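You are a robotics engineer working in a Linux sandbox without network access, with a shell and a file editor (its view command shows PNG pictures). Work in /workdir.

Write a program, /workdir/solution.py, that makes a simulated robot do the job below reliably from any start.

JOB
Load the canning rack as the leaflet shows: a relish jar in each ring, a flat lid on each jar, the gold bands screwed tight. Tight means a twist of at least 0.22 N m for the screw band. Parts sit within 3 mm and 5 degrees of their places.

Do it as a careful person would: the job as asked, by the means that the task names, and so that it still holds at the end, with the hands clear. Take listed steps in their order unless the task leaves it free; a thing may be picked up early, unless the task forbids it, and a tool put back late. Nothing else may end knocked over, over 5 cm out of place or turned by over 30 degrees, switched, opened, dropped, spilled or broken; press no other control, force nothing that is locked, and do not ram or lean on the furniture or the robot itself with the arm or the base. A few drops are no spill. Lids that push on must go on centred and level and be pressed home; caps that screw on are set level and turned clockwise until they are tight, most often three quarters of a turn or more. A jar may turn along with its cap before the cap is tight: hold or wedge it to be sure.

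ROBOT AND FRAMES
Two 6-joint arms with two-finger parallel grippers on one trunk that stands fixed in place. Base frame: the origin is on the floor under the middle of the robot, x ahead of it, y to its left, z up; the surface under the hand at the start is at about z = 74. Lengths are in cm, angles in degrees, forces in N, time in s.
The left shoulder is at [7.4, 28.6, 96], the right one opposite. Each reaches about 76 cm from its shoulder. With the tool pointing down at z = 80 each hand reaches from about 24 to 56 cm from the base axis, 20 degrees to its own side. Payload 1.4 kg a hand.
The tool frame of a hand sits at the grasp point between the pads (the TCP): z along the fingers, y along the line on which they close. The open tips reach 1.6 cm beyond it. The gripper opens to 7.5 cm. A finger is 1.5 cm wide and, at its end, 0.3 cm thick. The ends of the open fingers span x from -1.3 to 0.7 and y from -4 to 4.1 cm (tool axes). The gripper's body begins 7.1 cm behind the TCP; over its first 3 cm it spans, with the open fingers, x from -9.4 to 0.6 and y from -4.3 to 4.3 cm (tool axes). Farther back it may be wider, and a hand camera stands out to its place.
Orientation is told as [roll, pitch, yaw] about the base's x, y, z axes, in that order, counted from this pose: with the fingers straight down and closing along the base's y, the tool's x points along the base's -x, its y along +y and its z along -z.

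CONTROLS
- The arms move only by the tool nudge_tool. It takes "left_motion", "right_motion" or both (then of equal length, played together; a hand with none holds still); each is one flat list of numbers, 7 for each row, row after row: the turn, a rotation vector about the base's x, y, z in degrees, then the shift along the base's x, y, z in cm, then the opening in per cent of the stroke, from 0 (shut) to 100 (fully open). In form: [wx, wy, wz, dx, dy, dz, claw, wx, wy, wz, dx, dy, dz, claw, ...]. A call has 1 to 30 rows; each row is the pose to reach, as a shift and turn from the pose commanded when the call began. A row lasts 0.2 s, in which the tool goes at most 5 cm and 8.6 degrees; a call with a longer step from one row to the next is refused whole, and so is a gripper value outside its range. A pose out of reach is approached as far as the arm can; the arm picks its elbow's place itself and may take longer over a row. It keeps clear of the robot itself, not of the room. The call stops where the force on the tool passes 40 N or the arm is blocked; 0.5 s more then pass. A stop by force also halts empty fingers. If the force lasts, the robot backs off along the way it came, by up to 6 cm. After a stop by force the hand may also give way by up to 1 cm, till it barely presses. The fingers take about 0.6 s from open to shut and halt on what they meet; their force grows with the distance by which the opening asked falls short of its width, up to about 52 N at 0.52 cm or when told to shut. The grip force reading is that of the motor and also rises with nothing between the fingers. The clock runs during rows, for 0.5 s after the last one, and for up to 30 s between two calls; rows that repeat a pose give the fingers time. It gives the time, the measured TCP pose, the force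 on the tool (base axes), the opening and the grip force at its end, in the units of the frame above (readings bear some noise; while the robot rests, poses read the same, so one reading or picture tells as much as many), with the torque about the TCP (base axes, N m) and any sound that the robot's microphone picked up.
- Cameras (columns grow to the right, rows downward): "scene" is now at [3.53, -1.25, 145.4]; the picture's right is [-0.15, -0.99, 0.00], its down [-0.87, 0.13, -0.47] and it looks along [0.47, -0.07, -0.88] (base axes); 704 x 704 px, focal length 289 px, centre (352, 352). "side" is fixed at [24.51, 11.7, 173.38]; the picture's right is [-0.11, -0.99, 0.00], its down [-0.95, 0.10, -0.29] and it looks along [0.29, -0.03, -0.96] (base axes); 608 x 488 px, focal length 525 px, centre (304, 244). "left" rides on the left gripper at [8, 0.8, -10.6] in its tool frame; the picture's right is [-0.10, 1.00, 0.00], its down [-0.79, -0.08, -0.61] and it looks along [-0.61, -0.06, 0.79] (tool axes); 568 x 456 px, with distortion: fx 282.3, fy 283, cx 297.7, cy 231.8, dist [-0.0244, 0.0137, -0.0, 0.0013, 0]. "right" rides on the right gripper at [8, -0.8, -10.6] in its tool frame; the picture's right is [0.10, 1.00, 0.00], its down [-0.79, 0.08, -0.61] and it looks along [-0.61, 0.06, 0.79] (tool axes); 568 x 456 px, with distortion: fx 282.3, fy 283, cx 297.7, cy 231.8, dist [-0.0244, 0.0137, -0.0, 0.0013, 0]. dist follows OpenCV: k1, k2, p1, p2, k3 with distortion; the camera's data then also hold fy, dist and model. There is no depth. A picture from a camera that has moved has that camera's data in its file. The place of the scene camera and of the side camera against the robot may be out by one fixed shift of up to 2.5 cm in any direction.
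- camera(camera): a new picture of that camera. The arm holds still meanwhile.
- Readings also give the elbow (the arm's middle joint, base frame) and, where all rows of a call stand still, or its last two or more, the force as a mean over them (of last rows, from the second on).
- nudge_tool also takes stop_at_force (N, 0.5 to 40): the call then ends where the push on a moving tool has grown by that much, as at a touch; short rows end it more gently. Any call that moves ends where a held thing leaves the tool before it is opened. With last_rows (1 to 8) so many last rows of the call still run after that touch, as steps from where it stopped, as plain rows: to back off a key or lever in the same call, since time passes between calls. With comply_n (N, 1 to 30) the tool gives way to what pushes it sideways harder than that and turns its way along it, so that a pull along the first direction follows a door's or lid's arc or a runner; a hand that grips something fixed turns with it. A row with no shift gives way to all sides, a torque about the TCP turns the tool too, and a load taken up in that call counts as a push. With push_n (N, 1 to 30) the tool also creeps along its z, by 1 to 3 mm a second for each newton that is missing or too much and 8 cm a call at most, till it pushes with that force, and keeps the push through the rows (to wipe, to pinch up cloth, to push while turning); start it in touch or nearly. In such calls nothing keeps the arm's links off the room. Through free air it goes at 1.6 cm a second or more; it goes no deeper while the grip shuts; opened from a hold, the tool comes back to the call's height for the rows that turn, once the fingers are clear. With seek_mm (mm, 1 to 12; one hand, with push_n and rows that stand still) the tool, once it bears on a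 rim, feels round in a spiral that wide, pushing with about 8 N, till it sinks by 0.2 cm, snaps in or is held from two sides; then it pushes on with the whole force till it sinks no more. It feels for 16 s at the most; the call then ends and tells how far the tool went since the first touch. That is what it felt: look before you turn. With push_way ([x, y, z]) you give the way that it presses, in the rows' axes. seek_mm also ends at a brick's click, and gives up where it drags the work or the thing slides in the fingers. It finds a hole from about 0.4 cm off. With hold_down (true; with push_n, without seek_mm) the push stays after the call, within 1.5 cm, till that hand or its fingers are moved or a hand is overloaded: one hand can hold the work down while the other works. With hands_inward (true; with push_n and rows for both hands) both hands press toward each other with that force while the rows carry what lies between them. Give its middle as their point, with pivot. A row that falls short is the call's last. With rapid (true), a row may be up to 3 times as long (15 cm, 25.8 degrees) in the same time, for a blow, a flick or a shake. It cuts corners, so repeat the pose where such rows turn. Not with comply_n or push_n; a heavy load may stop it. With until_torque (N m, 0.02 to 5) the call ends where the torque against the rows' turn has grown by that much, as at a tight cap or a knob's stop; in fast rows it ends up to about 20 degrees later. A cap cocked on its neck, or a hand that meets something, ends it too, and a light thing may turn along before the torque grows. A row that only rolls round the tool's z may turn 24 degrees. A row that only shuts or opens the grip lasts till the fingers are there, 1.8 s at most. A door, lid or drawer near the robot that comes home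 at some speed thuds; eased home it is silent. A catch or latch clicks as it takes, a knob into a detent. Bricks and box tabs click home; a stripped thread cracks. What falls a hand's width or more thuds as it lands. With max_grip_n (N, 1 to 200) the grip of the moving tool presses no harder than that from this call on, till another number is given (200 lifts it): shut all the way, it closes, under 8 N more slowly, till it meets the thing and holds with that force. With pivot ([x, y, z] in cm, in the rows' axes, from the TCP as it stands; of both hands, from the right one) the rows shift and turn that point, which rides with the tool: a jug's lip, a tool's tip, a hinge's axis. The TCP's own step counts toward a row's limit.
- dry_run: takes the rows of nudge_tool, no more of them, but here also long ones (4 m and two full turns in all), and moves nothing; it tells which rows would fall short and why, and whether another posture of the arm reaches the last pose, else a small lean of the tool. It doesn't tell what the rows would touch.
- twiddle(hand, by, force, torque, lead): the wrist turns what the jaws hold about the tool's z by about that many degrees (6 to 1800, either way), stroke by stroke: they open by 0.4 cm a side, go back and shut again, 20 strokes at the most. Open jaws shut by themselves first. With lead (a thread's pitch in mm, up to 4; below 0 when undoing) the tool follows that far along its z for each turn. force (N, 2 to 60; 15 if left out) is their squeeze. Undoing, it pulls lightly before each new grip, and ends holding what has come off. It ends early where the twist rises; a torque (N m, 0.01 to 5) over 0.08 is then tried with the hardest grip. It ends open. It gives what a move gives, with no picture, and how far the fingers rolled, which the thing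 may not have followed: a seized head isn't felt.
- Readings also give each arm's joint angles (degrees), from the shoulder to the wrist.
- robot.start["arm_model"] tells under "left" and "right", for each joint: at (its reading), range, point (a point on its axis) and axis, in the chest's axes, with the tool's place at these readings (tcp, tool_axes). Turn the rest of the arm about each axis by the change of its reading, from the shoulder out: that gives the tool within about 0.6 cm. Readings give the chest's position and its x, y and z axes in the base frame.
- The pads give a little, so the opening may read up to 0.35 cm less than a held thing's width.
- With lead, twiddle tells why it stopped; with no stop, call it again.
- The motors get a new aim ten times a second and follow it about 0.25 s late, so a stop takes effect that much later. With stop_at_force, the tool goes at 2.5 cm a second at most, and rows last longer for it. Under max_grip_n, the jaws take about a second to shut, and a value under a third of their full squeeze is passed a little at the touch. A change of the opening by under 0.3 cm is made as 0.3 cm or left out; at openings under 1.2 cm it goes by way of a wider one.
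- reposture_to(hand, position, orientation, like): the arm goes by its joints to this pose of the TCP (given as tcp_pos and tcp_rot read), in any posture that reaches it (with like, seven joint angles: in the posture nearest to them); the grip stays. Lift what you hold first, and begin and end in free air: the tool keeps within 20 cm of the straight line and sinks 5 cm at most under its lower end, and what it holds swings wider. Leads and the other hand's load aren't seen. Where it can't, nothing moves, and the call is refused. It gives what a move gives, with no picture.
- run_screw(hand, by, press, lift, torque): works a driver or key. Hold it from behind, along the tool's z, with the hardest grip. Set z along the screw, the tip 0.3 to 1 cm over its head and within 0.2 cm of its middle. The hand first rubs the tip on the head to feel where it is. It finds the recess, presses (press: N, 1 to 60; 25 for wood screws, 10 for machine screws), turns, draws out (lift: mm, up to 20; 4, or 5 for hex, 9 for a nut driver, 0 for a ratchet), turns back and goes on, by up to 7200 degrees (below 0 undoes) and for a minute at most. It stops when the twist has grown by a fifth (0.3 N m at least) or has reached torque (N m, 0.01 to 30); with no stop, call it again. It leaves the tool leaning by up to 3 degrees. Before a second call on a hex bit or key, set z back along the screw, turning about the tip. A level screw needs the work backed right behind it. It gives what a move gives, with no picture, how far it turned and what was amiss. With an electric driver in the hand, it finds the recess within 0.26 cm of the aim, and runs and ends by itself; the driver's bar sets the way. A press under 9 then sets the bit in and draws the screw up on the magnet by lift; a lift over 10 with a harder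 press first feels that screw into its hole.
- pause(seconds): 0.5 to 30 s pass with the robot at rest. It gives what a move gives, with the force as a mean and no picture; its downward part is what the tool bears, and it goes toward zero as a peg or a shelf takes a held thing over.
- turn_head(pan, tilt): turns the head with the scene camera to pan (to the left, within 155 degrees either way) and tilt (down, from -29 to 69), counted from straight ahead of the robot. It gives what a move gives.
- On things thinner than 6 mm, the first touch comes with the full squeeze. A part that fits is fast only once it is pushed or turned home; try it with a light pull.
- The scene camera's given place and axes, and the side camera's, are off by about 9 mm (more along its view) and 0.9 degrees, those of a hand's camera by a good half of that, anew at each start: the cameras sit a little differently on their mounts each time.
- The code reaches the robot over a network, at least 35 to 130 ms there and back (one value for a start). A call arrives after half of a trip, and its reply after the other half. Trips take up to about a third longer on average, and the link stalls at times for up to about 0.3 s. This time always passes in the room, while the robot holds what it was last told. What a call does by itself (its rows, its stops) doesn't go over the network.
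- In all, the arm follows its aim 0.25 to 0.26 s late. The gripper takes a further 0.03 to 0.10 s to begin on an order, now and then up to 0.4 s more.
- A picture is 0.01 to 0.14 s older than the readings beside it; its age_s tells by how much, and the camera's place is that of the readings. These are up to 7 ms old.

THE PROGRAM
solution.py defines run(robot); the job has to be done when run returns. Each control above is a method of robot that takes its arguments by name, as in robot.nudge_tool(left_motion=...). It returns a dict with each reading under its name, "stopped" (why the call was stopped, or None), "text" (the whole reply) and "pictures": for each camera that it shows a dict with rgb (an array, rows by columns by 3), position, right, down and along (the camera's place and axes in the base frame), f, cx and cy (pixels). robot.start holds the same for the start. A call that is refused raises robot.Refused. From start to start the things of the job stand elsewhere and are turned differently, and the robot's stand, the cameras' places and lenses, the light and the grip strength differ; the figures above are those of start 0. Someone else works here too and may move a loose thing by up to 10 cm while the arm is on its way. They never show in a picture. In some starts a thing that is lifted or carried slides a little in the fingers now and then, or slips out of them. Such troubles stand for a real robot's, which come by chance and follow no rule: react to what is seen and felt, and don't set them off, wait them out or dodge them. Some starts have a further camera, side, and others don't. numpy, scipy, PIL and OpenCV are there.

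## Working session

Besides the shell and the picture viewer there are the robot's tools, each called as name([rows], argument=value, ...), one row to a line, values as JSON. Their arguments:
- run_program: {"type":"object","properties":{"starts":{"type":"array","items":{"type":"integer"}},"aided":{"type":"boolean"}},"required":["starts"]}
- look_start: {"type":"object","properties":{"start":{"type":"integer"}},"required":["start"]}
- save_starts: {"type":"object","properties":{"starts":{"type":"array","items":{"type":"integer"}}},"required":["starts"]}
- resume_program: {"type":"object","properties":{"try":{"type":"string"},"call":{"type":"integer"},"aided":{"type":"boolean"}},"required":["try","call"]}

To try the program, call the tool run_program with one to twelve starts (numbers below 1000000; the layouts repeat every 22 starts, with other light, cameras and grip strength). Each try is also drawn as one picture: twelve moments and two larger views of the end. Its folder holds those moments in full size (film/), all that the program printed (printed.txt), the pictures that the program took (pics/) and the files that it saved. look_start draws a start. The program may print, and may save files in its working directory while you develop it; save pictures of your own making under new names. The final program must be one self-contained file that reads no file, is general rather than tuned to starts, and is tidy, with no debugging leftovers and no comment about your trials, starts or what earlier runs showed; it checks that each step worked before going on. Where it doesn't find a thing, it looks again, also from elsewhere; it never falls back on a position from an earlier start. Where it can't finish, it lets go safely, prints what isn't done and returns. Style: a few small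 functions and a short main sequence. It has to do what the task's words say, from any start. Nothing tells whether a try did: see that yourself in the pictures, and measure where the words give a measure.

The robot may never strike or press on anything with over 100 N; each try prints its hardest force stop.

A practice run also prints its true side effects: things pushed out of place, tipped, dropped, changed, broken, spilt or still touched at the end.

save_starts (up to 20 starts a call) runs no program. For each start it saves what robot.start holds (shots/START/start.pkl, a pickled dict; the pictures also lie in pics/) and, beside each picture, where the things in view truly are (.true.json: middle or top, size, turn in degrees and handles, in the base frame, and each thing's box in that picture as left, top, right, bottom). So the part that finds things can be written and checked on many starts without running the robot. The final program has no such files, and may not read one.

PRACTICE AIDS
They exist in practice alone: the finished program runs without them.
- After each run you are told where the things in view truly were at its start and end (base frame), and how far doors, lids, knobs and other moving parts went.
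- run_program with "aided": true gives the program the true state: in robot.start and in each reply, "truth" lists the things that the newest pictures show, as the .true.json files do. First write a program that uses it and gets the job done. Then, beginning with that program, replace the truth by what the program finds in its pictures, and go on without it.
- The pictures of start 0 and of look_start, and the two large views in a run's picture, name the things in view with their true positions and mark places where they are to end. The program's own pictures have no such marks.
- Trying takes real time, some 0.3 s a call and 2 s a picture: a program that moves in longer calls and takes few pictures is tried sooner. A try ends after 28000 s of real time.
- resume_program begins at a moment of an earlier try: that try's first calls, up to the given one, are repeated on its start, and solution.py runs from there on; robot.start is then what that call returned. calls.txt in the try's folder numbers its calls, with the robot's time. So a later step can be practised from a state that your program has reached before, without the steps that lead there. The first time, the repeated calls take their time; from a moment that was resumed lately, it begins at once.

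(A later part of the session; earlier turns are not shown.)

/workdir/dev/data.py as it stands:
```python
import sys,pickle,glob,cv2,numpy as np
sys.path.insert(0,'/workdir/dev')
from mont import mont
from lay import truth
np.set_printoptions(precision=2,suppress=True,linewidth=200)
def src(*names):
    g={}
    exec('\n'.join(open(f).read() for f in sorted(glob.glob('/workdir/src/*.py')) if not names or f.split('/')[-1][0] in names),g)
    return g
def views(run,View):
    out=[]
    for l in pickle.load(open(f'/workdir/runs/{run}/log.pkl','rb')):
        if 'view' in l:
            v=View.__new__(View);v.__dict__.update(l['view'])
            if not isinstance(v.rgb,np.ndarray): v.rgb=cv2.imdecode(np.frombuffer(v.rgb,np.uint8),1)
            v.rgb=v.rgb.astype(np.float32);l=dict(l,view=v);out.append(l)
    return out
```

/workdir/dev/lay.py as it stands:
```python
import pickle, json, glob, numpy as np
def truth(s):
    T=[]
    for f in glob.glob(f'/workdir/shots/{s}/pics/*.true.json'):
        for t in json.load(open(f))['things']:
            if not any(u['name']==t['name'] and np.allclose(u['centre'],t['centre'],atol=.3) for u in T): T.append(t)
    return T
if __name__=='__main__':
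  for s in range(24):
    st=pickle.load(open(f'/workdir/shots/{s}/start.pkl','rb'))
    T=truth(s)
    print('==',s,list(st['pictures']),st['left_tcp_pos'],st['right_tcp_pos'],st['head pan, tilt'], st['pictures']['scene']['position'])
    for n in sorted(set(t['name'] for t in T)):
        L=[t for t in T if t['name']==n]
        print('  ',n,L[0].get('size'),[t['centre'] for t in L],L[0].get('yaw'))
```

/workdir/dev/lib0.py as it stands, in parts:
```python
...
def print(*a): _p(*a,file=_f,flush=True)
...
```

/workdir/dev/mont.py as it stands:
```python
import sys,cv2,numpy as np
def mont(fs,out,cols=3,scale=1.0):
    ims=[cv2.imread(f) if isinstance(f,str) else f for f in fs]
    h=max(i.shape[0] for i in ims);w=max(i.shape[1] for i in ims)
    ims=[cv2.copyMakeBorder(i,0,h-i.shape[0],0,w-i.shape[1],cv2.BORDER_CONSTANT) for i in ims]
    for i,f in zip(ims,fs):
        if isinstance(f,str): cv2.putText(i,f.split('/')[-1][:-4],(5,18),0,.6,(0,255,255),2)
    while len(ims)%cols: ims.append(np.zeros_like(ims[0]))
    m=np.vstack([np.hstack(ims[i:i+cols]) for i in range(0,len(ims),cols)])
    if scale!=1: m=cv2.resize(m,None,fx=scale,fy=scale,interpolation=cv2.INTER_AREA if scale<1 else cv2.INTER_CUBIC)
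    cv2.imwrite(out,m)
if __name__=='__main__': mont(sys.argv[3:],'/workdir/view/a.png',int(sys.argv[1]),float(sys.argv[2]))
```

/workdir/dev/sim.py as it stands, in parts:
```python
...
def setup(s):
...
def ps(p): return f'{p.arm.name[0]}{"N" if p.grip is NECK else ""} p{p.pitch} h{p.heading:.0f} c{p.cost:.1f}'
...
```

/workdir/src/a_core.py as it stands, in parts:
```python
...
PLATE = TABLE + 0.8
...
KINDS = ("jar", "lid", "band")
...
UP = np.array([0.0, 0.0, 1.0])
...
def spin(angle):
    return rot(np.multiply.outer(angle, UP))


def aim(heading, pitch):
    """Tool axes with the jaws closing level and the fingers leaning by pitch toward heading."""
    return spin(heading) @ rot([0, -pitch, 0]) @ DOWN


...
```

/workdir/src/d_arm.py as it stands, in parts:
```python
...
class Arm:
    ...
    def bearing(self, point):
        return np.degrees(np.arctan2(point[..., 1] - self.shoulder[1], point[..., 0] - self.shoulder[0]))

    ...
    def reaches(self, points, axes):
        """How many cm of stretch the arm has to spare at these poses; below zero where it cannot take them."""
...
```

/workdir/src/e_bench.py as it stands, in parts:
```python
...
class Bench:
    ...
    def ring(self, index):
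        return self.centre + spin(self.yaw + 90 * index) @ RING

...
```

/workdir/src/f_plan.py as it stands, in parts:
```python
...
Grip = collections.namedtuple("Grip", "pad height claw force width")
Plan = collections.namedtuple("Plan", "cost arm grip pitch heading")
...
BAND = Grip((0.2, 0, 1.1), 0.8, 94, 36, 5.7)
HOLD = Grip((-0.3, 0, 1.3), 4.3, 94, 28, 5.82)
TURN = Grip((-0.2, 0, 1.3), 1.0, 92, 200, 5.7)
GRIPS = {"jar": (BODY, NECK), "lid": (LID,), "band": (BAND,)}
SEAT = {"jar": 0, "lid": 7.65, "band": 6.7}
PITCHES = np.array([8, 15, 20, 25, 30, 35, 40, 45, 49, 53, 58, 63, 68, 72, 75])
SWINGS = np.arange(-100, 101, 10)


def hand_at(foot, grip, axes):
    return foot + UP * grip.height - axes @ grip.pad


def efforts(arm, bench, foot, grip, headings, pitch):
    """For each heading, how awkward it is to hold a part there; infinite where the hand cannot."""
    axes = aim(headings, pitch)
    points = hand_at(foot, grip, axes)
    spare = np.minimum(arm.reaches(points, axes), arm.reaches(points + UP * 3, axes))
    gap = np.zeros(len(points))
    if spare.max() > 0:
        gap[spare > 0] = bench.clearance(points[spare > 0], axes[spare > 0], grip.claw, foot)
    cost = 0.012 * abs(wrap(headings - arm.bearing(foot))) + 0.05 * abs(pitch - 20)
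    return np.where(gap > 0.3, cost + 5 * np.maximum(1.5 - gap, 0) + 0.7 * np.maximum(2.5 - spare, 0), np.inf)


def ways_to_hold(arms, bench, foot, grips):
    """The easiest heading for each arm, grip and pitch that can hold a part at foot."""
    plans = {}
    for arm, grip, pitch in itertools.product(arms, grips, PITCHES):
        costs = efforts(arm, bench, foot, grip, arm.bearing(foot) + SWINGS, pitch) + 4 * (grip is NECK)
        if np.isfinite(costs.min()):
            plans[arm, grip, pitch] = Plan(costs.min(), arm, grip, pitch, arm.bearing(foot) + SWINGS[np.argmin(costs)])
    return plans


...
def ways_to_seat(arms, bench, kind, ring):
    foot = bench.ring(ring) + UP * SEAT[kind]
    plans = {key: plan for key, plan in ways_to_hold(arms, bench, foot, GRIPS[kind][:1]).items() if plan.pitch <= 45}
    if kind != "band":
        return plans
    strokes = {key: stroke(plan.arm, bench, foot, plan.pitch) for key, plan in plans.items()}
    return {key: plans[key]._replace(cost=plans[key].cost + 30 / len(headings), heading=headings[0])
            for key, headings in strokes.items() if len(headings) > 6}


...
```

View /workdir/view/a.png

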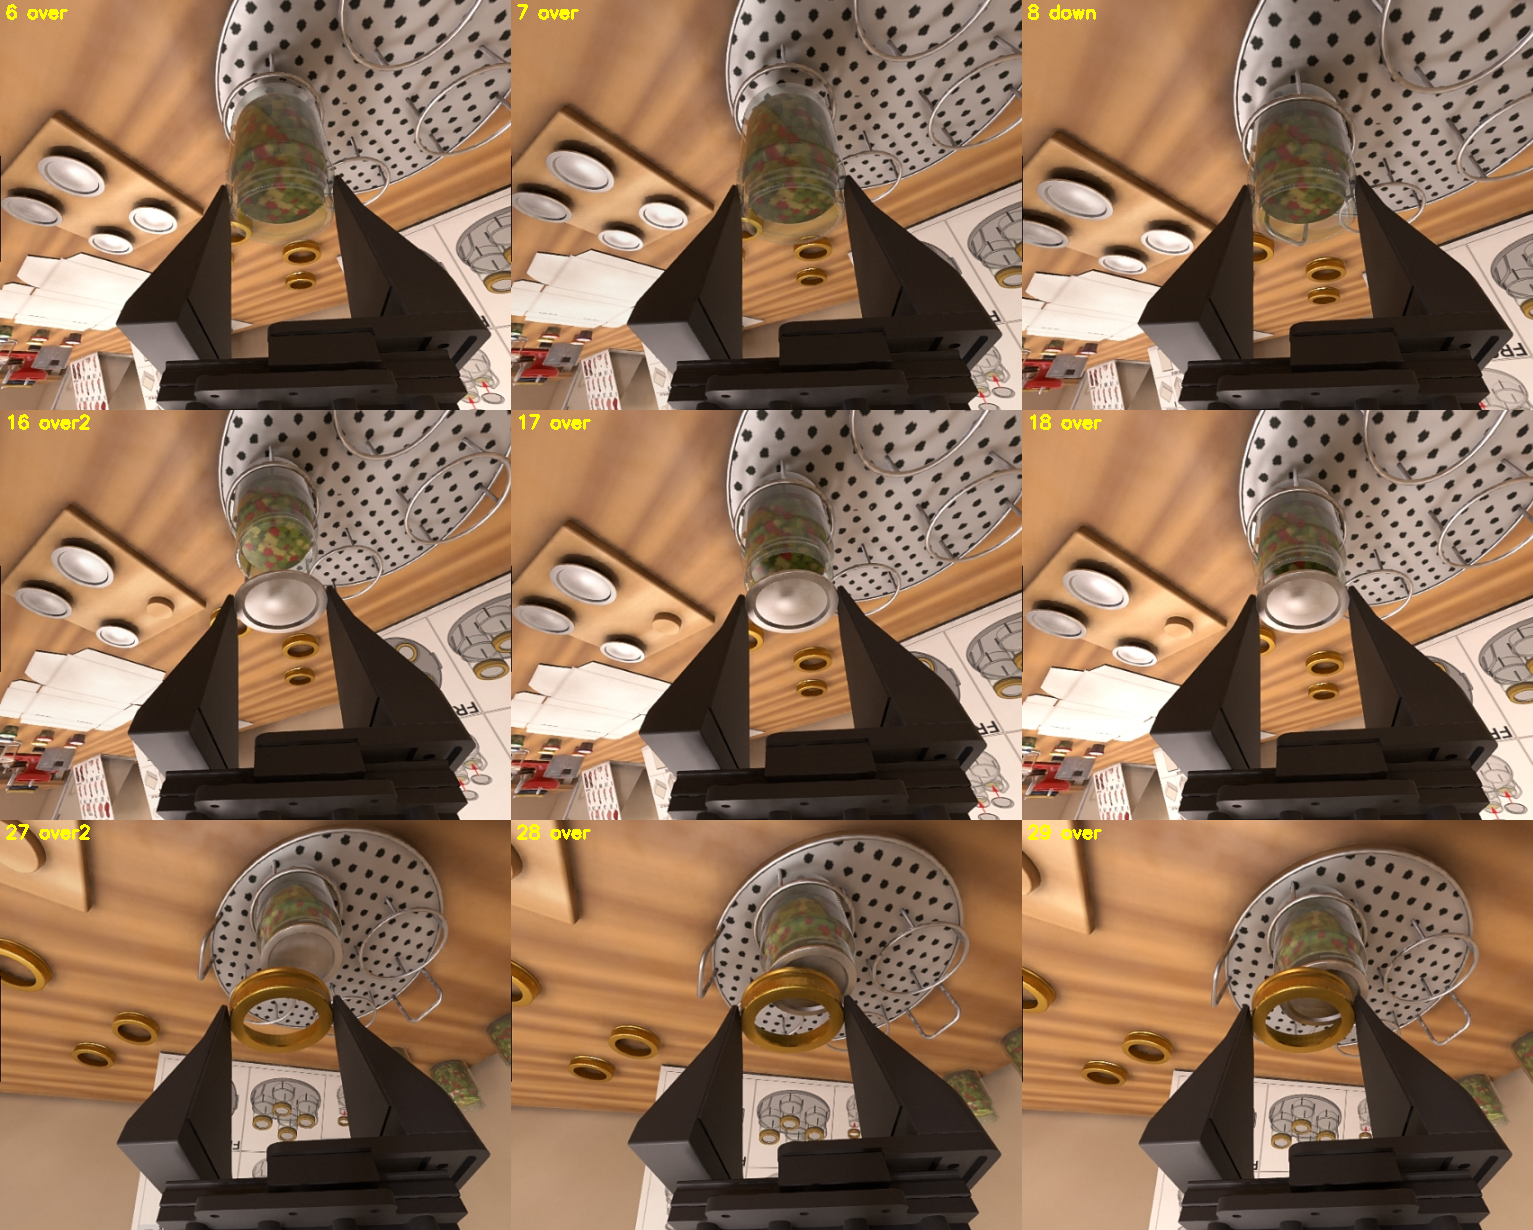

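```bash
cd /workdir/dev && cat > t15.py <<'E'
from data import *
globals().update(src())
from matplotlib.path import Path
E
python3 -c "import matplotlib" ; cat > t15.py <<'E'
from data import *
globals().update(src())
poly=np.array([(0.7, -6.6), (0.65, 1.5), (-0.4, 1.5), (-1.5, 0), (-3, -2), (-4.3, -3.3), (-8.6, -5), (-8.6, -6.6)],np.float32)
G=np.mgrid[-9:1:.25,-7:2:.25].reshape(2,-1).T
G=G[[cv2.pointPolygonTest(poly,(float(a),float(b)),False)>=0 for a,b in G]]
def cloud(w):
    x,z=G.T;P=[np.c_[x,s*(w/2+t*np.interp(z,[-6,1.5],[2,.3])),z] for s in(1,-1) for t in (0,.5,1)]
    B=np.mgrid[-9.4:.61:.5,-4.3:4.31:.43,-10.1:-7:.5].reshape(3,-1).T
    return np.vstack(P+[B])
for hh in (4.3,3.9):
  H=HOLD._replace(height=hh)
  for ph in (45,53,58,63):
    for pt in (20,30,40,50,58):
        a=aim(0,ph);A=cKDTree(hand_at(0*UP,H,a)+cloud(5.86)@a.T);o=[]
        for d in range(60,181,10):
            b=aim(d,pt);o.append(min(A.query(hand_at(UP*6.7,TURN,b)+cloud(w)@b.T)[0].min() for w in (5.7,6.9)))
        print(hh,ph,pt,np.round(o,1))
E
python3 t15.py; cat plan_view.py | head -30
```

```text
4.3 45 20 [0. 0. 0. 0. 0. 0. 0. 0. 0. 0. 0. 0. 0.]
4.3 45 30 [0. 0. 0. 0. 0. 0. 0. 0. 0. 0. 0. 0. 0.]
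4.3 45 40 [0. 0. 0. 0. 0. 0. 0. 0. 0. 0. 0. 0. 0.]
4.3 45 50 [0. 0. 0. 0. 0. 0. 0. 0. 0. 0. 0. 0. 0.]
4.3 45 58 [0.  0.  0.  0.  0.  0.  0.  0.  0.  0.  0.  0.1 0.2]
4.3 53 20 [0. 0. 0. 0. 0. 0. 0. 0. 0. 0. 0. 0. 0.]
4.3 53 30 [0. 0. 0. 0. 0. 0. 0. 0. 0. 0. 0. 0. 0.]
4.3 53 40 [0.  0.  0.  0.  0.  0.  0.  0.  0.  0.  0.  0.  0.1]
4.3 53 50 [0.  0.  0.  0.  0.  0.  0.  0.  0.  0.  0.  0.2 0.6]
4.3 53 58 [0.  0.  0.  0.  0.  0.  0.  0.  0.  0.  0.  0.1 0.6]
4.3 58 20 [0. 0. 0. 0. 0. 0. 0. 0. 0. 0. 0. 0. 0.]
4.3 58 30 [0.  0.  0.  0.  0.  0.  0.  0.  0.  0.  0.  0.  0.1]
4.3 58 40 [0.  0.  0.  0.  0.  0.  0.  0.  0.  0.  0.1 0.1 0.4]
4.3 58 50 [0.  0.  0.  0.  0.  0.  0.  0.  0.  0.  0.1 0.4 0.9]
4.3 58 58 [0.  0.  0.  0.  0.  0.  0.  0.  0.  0.  0.1 0.3 0.9]
4.3 63 20 [0. 0. 0. 0. 0. 0. 0. 0. 0. 0. 0. 0. 0.]
4.3 63 30 [0.  0.  0.  0.  0.  0.  0.  0.  0.  0.  0.1 0.  0.2]
4.3 63 40 [0.  0.  0.  0.  0.  0.  0.  0.  0.  0.1 0.1 0.5 1.1]
4.3 63 50 [0.  0.  0.  0.  0.  0.  0.  0.  0.  0.  0.1 0.6 1.1]
4.3 63 58 [0.  0.  0.  0.  0.  0.  0.  0.  0.  0.  0.1 0.6 1.1]
3.9 45 20 [0. 0. 0. 0. 0. 0. 0. 0. 0. 0. 0. 0. 0.]
3.9 45 30 [0. 0. 0. 0. 0. 0. 0. 0. 0. 0. 0. 0. 0.]
3.9 45 40 [0. 0. 0. 0. 0. 0. 0. 0. 0. 0. 0. 0. 0.]
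3.9 45 50 [0. 0. 0. 0. 0. 0. 0. 0. 0. 0. 0. 0. 0.]
3.9 45 58 [0.  0.  0.  0.  0.  0.  0.  0.  0.  0.  0.  0.1 0.3]
3.9 53 20 [0. 0. 0. 0. 0. 0. 0. 0. 0. 0. 0. 0. 0.]
3.9 53 30 [0. 0. 0. 0. 0. 0. 0. 0. 0. 0. 0. 0. 0.]
3.9 53 40 [0.  0.  0.  0.  0.  0.  0.  0.  0.  0.  0.1 0.  0.1]
3.9 53 50 [0.  0.  0.  0.  0.  0.  0.  0.  0.  0.  0.  0.2 0.8]
3.9 53 58 [0.  0.  0.  0.  0.  0.  0.  0.  0.  0.  0.1 0.2 0.8]
3.9 58 20 [0. 0. 0. 0. 0. 0. 0. 0. 0. 0. 0. 0. 0.]
3.9 58 30 [0.  0.  0.  0.  0.  0.  0.  0.  0.  0.  0.  0.  0.1]
3.9 58 40 [0.  0.  0.  0.  0.  0.  0.  0.  0.  0.  0.1 0.  0.6]
3.9 58 50 [0.  0.  0.  0.  0.  0.  0.  0.  0.  0.  0.1 0.5 1.1]
3.9 58 58 [0.  0.  0.  0.  0.  0.  0.  0.  0.  0.1 0.1 0.5 1.1]
3.9 63 20 [0.  0.  0.  0.  0.  0.  0.  0.  0.  0.  0.  0.  0.1]
3.9 63 30 [0.  0.  0.  0.  0.  0.  0.  0.  0.  0.  0.  0.1 0.4]
3.9 63 40 [0.  0.  0.  0.  0.  0.  0.  0.  0.  0.  0.2 0.7 1.3]
3.9 63 50 [0.  0.  0.  0.  0.  0.  0.  0.  0.  0.1 0.2 0.8 1.3]
3.9 63 58 [0.  0.  0.  0.  0.  0.  0.  0.  0.  0.1 0.2 0.8 1.3]
import sys,pickle,cv2,numpy as np
sys.path.insert(0,'dev');from mont import mont;from lay import truth
exec(open('src/a_core.py').read())
k=4.2
def px(p): return (int((65-p[1])*k),int((100-p[0])*k))
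ims=[]
for s in range(22):
    st=pickle.load(open(f'shots/{s}/start.pkl','rb'));T=truth(s)+[t for t in (truth(s+22) if s<18 else [])]
    G=np.zeros((int(90*k),int(115*k),3));G[...,0]=100-np.arange(G.shape[0])[:,None]/k;G[...,1]=65-np.arange(G.shape[1])[None]/k;G[...,2]=74
    v=View(st['pictures']['scene']);im=np.nan_to_num(v.sample(v.rgb,G))[...,::-1].astype(np.uint8).copy()
    D={}
    U=[]
    for t in T:
        if not any(u['name']==t['name'] and np.allclose(u['centre'],t['centre'],atol=1) for u in U):U.append(t)
    for t in U:
        c=t['centre'];n=t['name']
        col={'relish jar':(0,255,0),'flat lid':(255,255,0),'screw band':(0,255,255),'canning rack':(0,0,255)}.get(n)
        if col:
            cv2.circle(im,px(c),int(t['size'][1]/2*k),col,1)
            D.setdefault(n,[]).append(round(min(np.hypot(c[0]-6,c[1]-30),np.hypot(c[0]-6,c[1]+30)),1))
        if n=='canning rack':
            h=spin(t['yaw'])@[11.4,0,0];cv2.line(im,px(c+h),px(c-h),col);ry=t['yaw']
        if n in('peg board','canning leaflet'):
            P=[px(c+spin(t['yaw'])@[a*t['size'][0]/2,b*t['size'][1]/2,0]) for a,b in((1,1),(1,-1),(-1,-1),(-1,1))];cv2.polylines(im,[np.array(P)],True,(255,0,255))
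    for y in(30,-30):cv2.circle(im,px((6,y)),int(62*k),(255,128,0),1)
    cv2.putText(im,str(s),(5,20),0,.7,(255,255,255),2);ims.append(im)
    print(s,ry,'jars',sorted(D['relish jar']),'bands',sorted(D['screw band']),'lids',sorted(D['flat lid']))
mont(ims[:12],'view/a.png',4);mont(ims[12:],'view/b.png',4)Traceback (most recent call last):
  File "<string>", line 1, in <module>
    import matplotlib
ModuleNotFoundError: No module named 'matplotlib'
```

```bash
cd /workdir && python3 - <<'E'
s=open('src/f_plan.py').read()
s=s.replace('''def efforts(arm, bench, foot, grip, headings, pitch):
    """For each heading, how awkward it is to hold a part there; infinite where the hand cannot."""
    axes = aim(headings, pitch)
    points = hand_at(foot, grip, axes)
    spare = np.minimum(arm.reaches(points, axes), arm.reaches(points + UP * 3, axes))
''','''def efforts(arm, bench, foot, grip, headings, pitch, hover=0):
    """For each heading, how awkward it is to hold a part there; infinite where the hand cannot."""
    axes = aim(headings, pitch)
    points = hand_at(foot, grip, axes)
    before = points + UP * hover if hover else points - axes[..., 2] * STAND_OFF
    spare = np.minimum(arm.reaches(points, axes), arm.reaches(before, axes))
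''')
s=s.replace('''def ways_to_hold(arms, bench, foot, grips):''','''def ways_to_hold(arms, bench, foot, grips, hover=0):''')
s=s.replace('''arm.bearing(foot) + SWINGS, pitch) + 4''','''arm.bearing(foot) + SWINGS, pitch, hover) + 4''')
s=s.replace('''ways_to_hold(arms, bench, foot, GRIPS[kind][:1]).items()''','''ways_to_hold(arms, bench, foot, GRIPS[kind][:1], HOVER).items()''')
s=s.replace('''SWINGS = np.arange(-100, 101, 10)
''','''SWINGS = np.arange(-100, 101, 10)
STAND_OFF, HOVER, TWEAK = 4.5, 5.0, 7
''')
s+='''

def way_to_tighten(arms, bench, ring):
    """How one hand can hold a jar while the other, facing it, turns the band: two plans, or None."""
    foot, ways = bench.ring(ring), []
    for holder, turner in (arms, arms[::-1]):
        headings = -90 * holder.side + np.arange(-84, 85, 6)
        holds = [efforts(holder, bench, foot, HOLD, headings, pitch) for pitch in (58, 63)]
        turns = [np.max([efforts(turner, bench, foot + UP * SEAT["band"], TURN, headings + 180 + turn, pitch)
                         for turn in (TWEAK, -TWEAK)], axis=0) for pitch in (48, 55)]
        for (hold, low), (turn, high) in itertools.product(zip(holds, (58, 63)), zip(turns, (48, 55))):
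            best = np.argmin(hold + turn)
            ways.append((Plan(hold[best] + turn[best], holder, HOLD, low, headings[best]),
                         Plan(turn[best], turner, TURN, high, headings[best] + 180)))
    way = min(ways, key=lambda way: way[0].cost)
    return way if np.isfinite(way[0].cost) else None
'''
open('src/f_plan.py','w').write(s)
E
cd dev && cat > t16.py <<'E'
from sim import *
for s in range(22):
    arms,b=setup(s);b.held=[3]*4;b.loose={k:[] for k in KINDS};o='';t0=time.time()
    for r in range(4):
        w=way_to_tighten(arms,b,r);p=b.ring(r)
        o+=f'({p[0]:.0f},{p[1]:.0f}) '+(f'{ps(w[0])}/{w[1].pitch}' if w else 'NO')+' | '
    print(s,o,round(time.time()-t0,1))
E
python3 t16.py
```

```text
0 (57,-6) NO | (64,0) NO | (58,7) NO | (51,1) NO |  0.2
1 (44,7) r p58 h84 c9.7/48 | (44,17) l p58 h-90 c9.9/48 | (34,17) l p58 h-78 c9.6/48 | (34,7) r p58 h78 c9.5/48 |  0.3
2 (53,-2) r p58 h96 c9.8/48 | (53,8) l p58 h-96 c10.6/48 | (44,8) l p58 h-102 c9.7/48 | (44,-2) r p58 h84 c9.7/48 |  0.2
3 (37,36) NO | (37,46) NO | (28,46) NO | (28,36) NO |  0.2
4 (42,6) r p58 h84 c9.7/48 | (42,15) l p58 h-90 c9.7/48 | (33,15) l p58 h-90 c9.5/48 | (33,6) r p58 h96 c9.5/48 |  0.2
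5 (54,-9) NO | (62,-3) NO | (56,5) NO | (48,-1) l p58 h-78 c10.5/48 |  0.2
6 (49,-8) NO | (54,-0) l p58 h-96 c9.8/48 | (46,5) l p58 h-108 c10.1/48 | (41,-3) r p58 h72 c9.6/48 |  0.3
7 (43,30) NO | (43,40) NO | (34,40) NO | (34,30) r p63 h114 c13.1/48 |  0.2
8 (50,-2) NO | (57,5) NO | (50,12) NO | (43,5) l p58 h-72 c9.7/48 |  0.3
9 (48,-1) r p58 h96 c9.7/48 | (48,9) l p58 h-96 c9.8/48 | (38,8) l p58 h-102 c9.6/48 | (38,-1) r p58 h84 c9.6/48 |  0.2
10 (53,-3) NO | (61,2) NO | (55,10) NO | (48,5) l p58 h-78 c10.1/48 |  0.1
11 (51,-7) NO | (57,1) NO | (50,7) NO | (44,-1) r p58 h78 c9.7/48 |  0.2
12 (43,11) l p58 h-102 c15.3/48 | (38,3) r p58 h72 c9.6/48 | (46,-2) r p58 h72 c11.0/48 | (51,6) l p58 h-96 c9.8/48 |  0.2
13 (42,12) l p58 h-96 c9.7/48 | (33,13) l p58 h-96 c9.5/48 | (32,3) r p58 h96 c9.4/48 | (42,2) r p58 h72 c9.6/48 |  0.2
14 (58,1) NO | (58,10) NO | (49,10) l p58 h-96 c9.8/48 | (49,1) r p58 h84 c9.7/48 |  0.2
15 (38,-6) r p58 h72 c9.6/48 | (44,-13) NO | (51,-6) NO | (44,1) l p58 h-114 c15.6/48 |  0.2
16 (62,-4) NO | (57,4) NO | (49,-1) l p58 h-84 c9.8/48 | (54,-9) NO |  0.2
17 (48,-6) NO | (55,1) NO | (48,8) NO | (42,1) r p58 h72 c9.6/48 |  0.3
18 (55,12) r p63 h96 c11.7/48 | (54,22) NO | (45,21) l p58 h-84 c12.6/55 | (45,12) r p58 h84 c9.7/48 |  0.2
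19 (48,-12) NO | (55,-6) NO | (48,1) NO | (41,-5) r p58 h72 c9.8/48 |  0.3
20 (56,1) NO | (62,8) NO | (56,15) NO | (49,8) NO |  0.2
21 (36,22) l p58 h-78 c10.1/48 | (27,24) NO | (25,14) r p58 h84 c9.5/48 | (35,13) r p58 h90 c9.6/48 |  0.2
```

```bash
cd /workdir/dev && sed -i '/^for hh/,$d' t15.py && cat >> t15.py <<'E'
for hh,back in ((4.3,0),(4.9,0),(4.9,.2)):
  H=HOLD._replace(height=hh)
  for ph in (48,51,54,58,63):
    o=''
    for pt in (34,38,42,46,50,54,58):
        a=aim(0,ph);A=cKDTree(hand_at(np.array([-back,0,0]),H,a)+cloud(5.86)@a.T)
        g=[min(A.query(hand_at(UP*6.7+spin(d)@[-back,0,0],TURN,aim(d,pt))+cloud(w)@aim(d,pt).T)[0].min() for w in (5.7,6.9)) for d in (180,173)]
        o+=f' {pt}: {g[0]:.1f}/{g[1]:.1f} '
    print(hh,back,ph,o)
E
python3 t15.py; cat carve.py | head -40
```

```text
4.3 0 48  34: 0.0/0.0  38: 0.1/0.0  42: 0.1/0.0  46: 0.0/0.1  50: 0.1/0.0  54: 0.4/0.1  58: 0.4/0.1 
4.3 0 51  34: 0.0/0.0  38: 0.1/0.0  42: 0.0/0.1  46: 0.1/0.0  50: 0.4/0.2  54: 0.5/0.2  58: 0.5/0.2 
4.3 0 54  34: 0.1/0.1  38: 0.1/0.0  42: 0.1/0.1  46: 0.5/0.2  50: 0.7/0.3  54: 0.7/0.3  58: 0.7/0.3 
4.3 0 58  34: 0.1/0.1  38: 0.2/0.0  42: 0.7/0.3  46: 0.9/0.5  50: 0.9/0.5  54: 0.9/0.5  58: 0.9/0.5 
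4.3 0 63  34: 0.6/0.2  38: 1.1/0.5  42: 1.1/0.7  46: 1.1/0.7  50: 1.1/0.7  54: 1.1/0.7  58: 1.1/0.7 
4.9 0 48  34: 0.0/0.0  38: 0.0/0.0  42: 0.0/0.0  46: 0.1/0.0  50: 0.1/0.1  54: 0.2/0.1  58: 0.2/0.1 
4.9 0 51  34: 0.0/0.0  38: 0.0/0.0  42: 0.1/0.0  46: 0.1/0.1  50: 0.3/0.1  54: 0.4/0.1  58: 0.4/0.1 
4.9 0 54  34: 0.0/0.0  38: 0.1/0.1  42: 0.1/0.1  46: 0.3/0.1  50: 0.5/0.1  54: 0.5/0.1  58: 0.5/0.2 
4.9 0 58  34: 0.1/0.1  38: 0.1/0.1  42: 0.4/0.1  46: 0.7/0.3  50: 0.7/0.3  54: 0.7/0.3  58: 0.7/0.3 
4.9 0 63  34: 0.3/0.1  38: 0.7/0.3  42: 0.9/0.5  46: 0.9/0.5  50: 0.9/0.5  54: 0.9/0.5  58: 0.9/0.5 
4.9 0.2 48  34: 0.0/0.0  38: 0.0/0.0  42: 0.1/0.0  46: 0.0/0.0  50: 0.2/0.1  54: 0.6/0.2  58: 0.6/0.2 
4.9 0.2 51  34: 0.0/0.0  38: 0.0/0.0  42: 0.0/0.0  46: 0.2/0.1  50: 0.6/0.3  54: 0.7/0.3  58: 0.7/0.3 
4.9 0.2 54  34: 0.1/0.0  38: 0.0/0.0  42: 0.2/0.1  46: 0.6/0.3  50: 0.9/0.4  54: 0.9/0.4  58: 0.9/0.4 
4.9 0.2 58  34: 0.1/0.0  38: 0.3/0.1  42: 0.7/0.3  46: 1.1/0.6  50: 1.1/0.6  54: 1.1/0.6  58: 1.1/0.6 
4.9 0.2 63  34: 0.5/0.2  38: 1.1/0.6  42: 1.3/0.9  46: 1.3/0.9  50: 1.3/0.9  54: 1.3/0.9  58: 1.3/0.9 
import pickle,cv2,numpy as np,sys
sys.path.insert(0,'dev');from mont import mont
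exec(open('src/a_core.py').read())
from scipy.optimize import minimize
L=pickle.load(open('runs/013_start1/log.pkl','rb'))
V=[]
for l in L:
    v=View.__new__(View);v.__dict__=l['view'];im=v.rgb.astype(np.float32)
    m=((im[...,0]<150)&(im[...,0]-im[...,2]<22)).astype(np.uint8);m=cv2.morphologyEx(m,cv2.MORPH_CLOSE,np.ones((4,4)));m=cv2.morphologyEx(m,cv2.MORPH_OPEN,np.ones((2,2)))
    V.append((v,cv2.GaussianBlur(m.astype(np.float32),(0,0),.8),l['read']))
def carve(x,G):
    out=np.ones(G.shape[:-1],np.float32)
    W=np.array([34,14,116.])
    for v,m,(p,R) in V:
        P=(G@R.T+p-W)@rot(x[3:]).T+W+x[:3]
        out=np.minimum(out,np.nan_to_num(v.sample(m,P)))
    return out

pts=[(0,(311,149),'a'),(0,(357,218),'a'),(6,(776,578),'a'),(6,(660,757),'c'),(14,(1915,908),'a'),(14,(1715,888),'c'),(3,(1553,217),'a'),(3,(1408,343),'c'),(9,(1883,522),'a'),(9,(1910,603),'a'),(12,(928,920),'c'),(2,(1003,319),'c')]
W=np.array([34,14,116.])
def res(x):
    o=[]
    for i,uv,k in pts:
        v,m,(p,R)=V[i];c=v.project(p+R@[-3,0,-11]).astype(int);uv=(np.array(uv)%392-196)/1.4+c
        Q=np.array([[.3,3.9,1.6],[.3,-3.9,1.6]]) if k=='a' else x[None,6:9]
        e=v.project((Q@R.T+p-W)@rot(x[3:6]).T+W+x[:3])-uv;o+=list(e[np.argmin(np.linalg.norm(e,axis=1))])
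    return np.r_[o,x[:3]/2,x[3:6]/3]
r=least_squares(res,np.r_[np.zeros(6),8,.8,-11]);print(r.x,r.fun.round(1));x=r.x[:6]
cv2.imwrite('view/b.png',np.hstack([V[i][1]*255 for i in (0,6)]))
G=np.moveaxis(np.mgrid[-12:12:.15,-8:8:.15,-21:3:.15],0,-1);O=np.concatenate([carve(x,g) for g in np.array_split(G,16)])>.45
np.save('/tmp/hand.npy',O)
def draw(img,x0,y0,name):
    im=cv2.resize((img*255).astype(np.uint8),None,fx=4,fy=4,interpolation=cv2.INTER_NEAREST);im=cv2.cvtColor(im,cv2.COLOR_GRAY2BGR)
    for k in range(-22,14,2):
        u=int((k-x0)/.15*4);w=int((k-y0)/.15*4)
        cv2.line(im,(u,0),(u,999),(0,90,200) if k else (0,255,0));cv2.line(im,(0,w),(999,w),(0,90,200) if k else (0,255,0));cv2.putText(im,str(k),(u+2,12),0,.4,(0,255,255));cv2.putText(im,str(k),(2,w-2),0,.4,(0,255,255))
    cv2.putText(im,name,(30,40),0,.6,(255,255,0));return cv2.copyMakeBorder(im,0,640-im.shape[0],0,640-im.shape[1],0)
n=lambda a:(a>0)*.3+.7*a/a.max()
ims=[draw(n(O.sum(1).T),-12,-21,'x-z'),draw(n(O.sum(0).T),-8,-21,'y-z')]
for z0,z1 in((-2,0),(-4,-2),(-6,-4),(-9,-6)):ims.append(draw(n(O[:,:,int((z0+21)/.15):int((z1+21)/.15)].sum(2).T),-12,-8,f'x-y {z0}..{z1}'))
```

```bash
cd /workdir && python3 - <<'E'
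s=open('src/f_plan.py').read()
s=s[:s.index('def way_to_tighten')]+'''def way_to_tighten(arms, bench, ring):
    """How one hand can hold a jar while the other, facing it, turns the band: two plans, or None."""
    foot, ways = bench.ring(ring), []
    for (holder, turner), (low, high) in itertools.product((arms, arms[::-1]), FACING_PITCHES):
        headings = -90 * holder.side + np.arange(-72, 73, 6)
        costs = efforts(holder, bench, foot, HOLD, headings, low) + np.max(
            [efforts(turner, bench, foot + UP * SEAT["band"], TURN, headings + 180 + turn, high) for turn in (TWEAK, -TWEAK)], 0)
        best = np.argmin(costs)
        ways.append((Plan(costs[best], holder, HOLD, low, headings[best]), Plan(0, turner, TURN, high, headings[best] + 180)))
    way = min(ways, key=lambda way: way[0].cost)
    return way if np.isfinite(way[0].cost) else None
'''
s=s.replace("STAND_OFF, HOVER, TWEAK = 4.5, 5.0, 7\n","FACING_PITCHES = ((54, 51), (58, 46), (58, 54), (63, 40))\nSTAND_OFF, HOVER, TWEAK = 4.5, 5.0, 6\n")
s=s.replace("HOLD = Grip((-0.3, 0, 1.3), 4.3, 94, 28, 5.82)","HOLD = Grip((-0.3, 0, 1.45), 4.7, 94, 28, 5.82)")
open('src/f_plan.py','w').write(s)
E
cd dev && python3 t16.py; cat > t17.py <<'E'
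from sim import *
arms,b=setup(0);b.held=[3]*4;b.loose={k:[] for k in KINDS};b.board=[];b.room[:]=20
for yaw in (0,15,30,45):
  print('yaw',yaw,' y=',list(range(-12,37,6)))
  for x in range(54,29,-4):
    o=''
    for y in range(-12,37,6):
        b.centre=np.array([x,y,PLATE]);b.yaw=yaw
        o+=''.join('#' if way_to_tighten(arms,b,r) else '.' for r in range(4))+' '
    print(x,o)
E
python3 t17.py
```

```text
0 (57,-6) NO | (64,0) NO | (58,7) NO | (51,1) NO |  0.4
1 (44,7) r p54 h90 c7.1/51 | (44,17) l p54 h-90 c7.3/51 | (34,17) l p54 h-78 c7.0/51 | (34,7) r p54 h108 c6.9/51 |  0.5
2 (53,-2) r p58 h96 c7.3/46 | (53,8) l p54 h-96 c7.7/51 | (44,8) l p54 h-78 c7.1/51 | (44,-2) r p54 h78 c7.0/51 |  0.5
3 (37,36) NO | (37,46) NO | (28,46) NO | (28,36) NO |  0.3
4 (42,6) r p54 h102 c7.0/51 | (42,15) l p54 h-90 c7.1/51 | (33,15) l p54 h-78 c6.9/51 | (33,6) r p54 h78 c6.8/51 |  0.5
5 (54,-9) NO | (62,-3) NO | (56,5) NO | (48,-1) l p63 h-78 c8.8/40 |  0.4
6 (49,-8) r p63 h96 c7.4/40 | (54,-0) l p58 h-96 c8.1/46 | (46,5) l p54 h-108 c7.1/51 | (41,-3) r p54 h72 c7.0/51 |  0.4
7 (43,30) NO | (43,40) NO | (34,40) NO | (34,30) r p63 h114 c9.3/40 |  0.2
8 (50,-2) r p63 h90 c7.4/40 | (57,5) NO | (50,12) l p63 h-96 c9.6/40 | (43,5) l p63 h-72 c8.3/40 |  0.5
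9 (48,-1) r p54 h78 c7.1/51 | (48,9) l p54 h-102 c7.1/51 | (38,8) l p54 h-102 c6.9/51 | (38,-1) r p54 h108 c6.9/51 |  0.5
10 (53,-3) NO | (61,2) NO | (55,10) NO | (48,5) l p54 h-78 c7.8/51 |  0.4
11 (51,-7) r p63 h96 c7.9/40 | (57,1) NO | (50,7) l p63 h-96 c7.4/40 | (44,-1) r p54 h72 c7.0/51 |  0.5
12 (43,11) l p63 h-90 c7.3/40 | (38,3) r p54 h72 c6.9/51 | (46,-2) r p63 h78 c7.3/40 | (51,6) l p54 h-102 c7.2/51 |  0.5
13 (42,12) l p54 h-78 c7.1/51 | (33,13) l p54 h-78 c6.9/51 | (32,3) r p54 h72 c6.8/51 | (42,2) r p54 h102 c7.0/51 |  0.5
14 (58,1) NO | (58,10) NO | (49,10) l p54 h-90 c7.1/51 | (49,1) r p54 h90 c7.1/51 |  0.5
15 (38,-6) r p54 h66 c6.9/51 | (44,-13) r p63 h90 c7.4/40 | (51,-6) NO | (44,1) l p63 h-84 c7.3/40 |  0.5
16 (62,-4) NO | (57,4) NO | (49,-1) l p63 h-84 c7.8/40 | (54,-9) NO |  0.4
17 (48,-6) r p63 h90 c7.4/40 | (55,1) NO | (48,8) l p63 h-90 c7.4/40 | (42,1) l p63 h-66 c7.6/40 |  0.5
18 (55,12) r p63 h96 c8.9/40 | (54,22) NO | (45,21) l p58 h-84 c9.6/54 | (45,12) r p54 h108 c7.1/51 |  0.3
19 (48,-12) r p63 h96 c8.5/40 | (55,-6) NO | (48,1) l p63 h-102 c7.4/40 | (41,-5) r p58 h66 c7.4/46 |  0.3
20 (56,1) r p63 h96 c8.8/40 | (62,8) NO | (56,15) NO | (49,8) NO |  0.3
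21 (36,22) l p54 h-78 c7.1/51 | (27,24) NO | (25,14) r p58 h90 c6.8/46 | (35,13) r p54 h96 c6.9/51 |  0.4
yaw 0  y= [-12, -6, 0, 6, 12, 18, 24, 30, 36]
54 .##. .##. .##. .##. .##. ..#. ..#. .... .... 
50 ###. #### #### #### .### .### ..#. ..#. .... 
46 #### #### #### #### #### .### ..## ..#. .... 
42 #### #### #### #### #### .### ..## ..## .... 
38 #### #### #### #### #### #### ..## ..## ..#. 
34 #### #### #### #### #### #### ..## ..## ..#. 
30 #### #### #### #### #### #### ..## ..## ..## 
yaw 15  y= [-12, -6, 0, 6, 12, 18, 24, 30, 36]
54 .#.. .##. .##. .##. .##. ..#. ..#. .... .... 
50 ###. #### #### #### .### .##. ..#. ..#. .... 
46 #### #### #### #### #### .### ..## ..#. .... 
42 #### #### #### #### #### .### ..## ..#. ..#. 
38 #### #### #### #### #### #### .### ..## ..#. 
34 #### #### #### #### #### #### ..## ..## ..#. 
30 #### #### #### #### #### #.## ..## ..## ..#. 
yaw 30  y= [-12, -6, 0, 6, 12, 18, 24, 30, 36]
54 ##.. ##.. .##. .##. .##. ..#. ..#. .... .... 
50 ##.. #### #### .### .##. .##. ..#. ..#. .... 
46 ##.# #### #### #### .### .### ..#. ..#. .... 
42 #### #### #### #### #### .### .### ..#. ..#. 
38 #### #### #### #### #### #### .### ..#. ..#. 
34 #### #### #### #### #### #### .### ..## ..#. 
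30 #### #### #### #.## #### #### ..## ..## ..#. 
yaw 45  y= [-12, -6, 0, 6, 12, 18, 24, 30, 36]
54 #... #... .#.. ..#. ..#. ..#. .... .... .... 
50 ##.. ##.. ###. .##. .##. ..#. ..#. ..#. .... 
46 ##.. ###. ###. ###. .##. .##. ..#. ..#. .... 
42 #### #### #### #### #### .##. .##. ..#. .... 
38 #### #### #### #### #### .### .##. ..#. ..#. 
34 #### #### #### #### #### .### .### ..#. ..#. 
30 #### #### #.## #### #### #.## ..## ..## ..#. 
```

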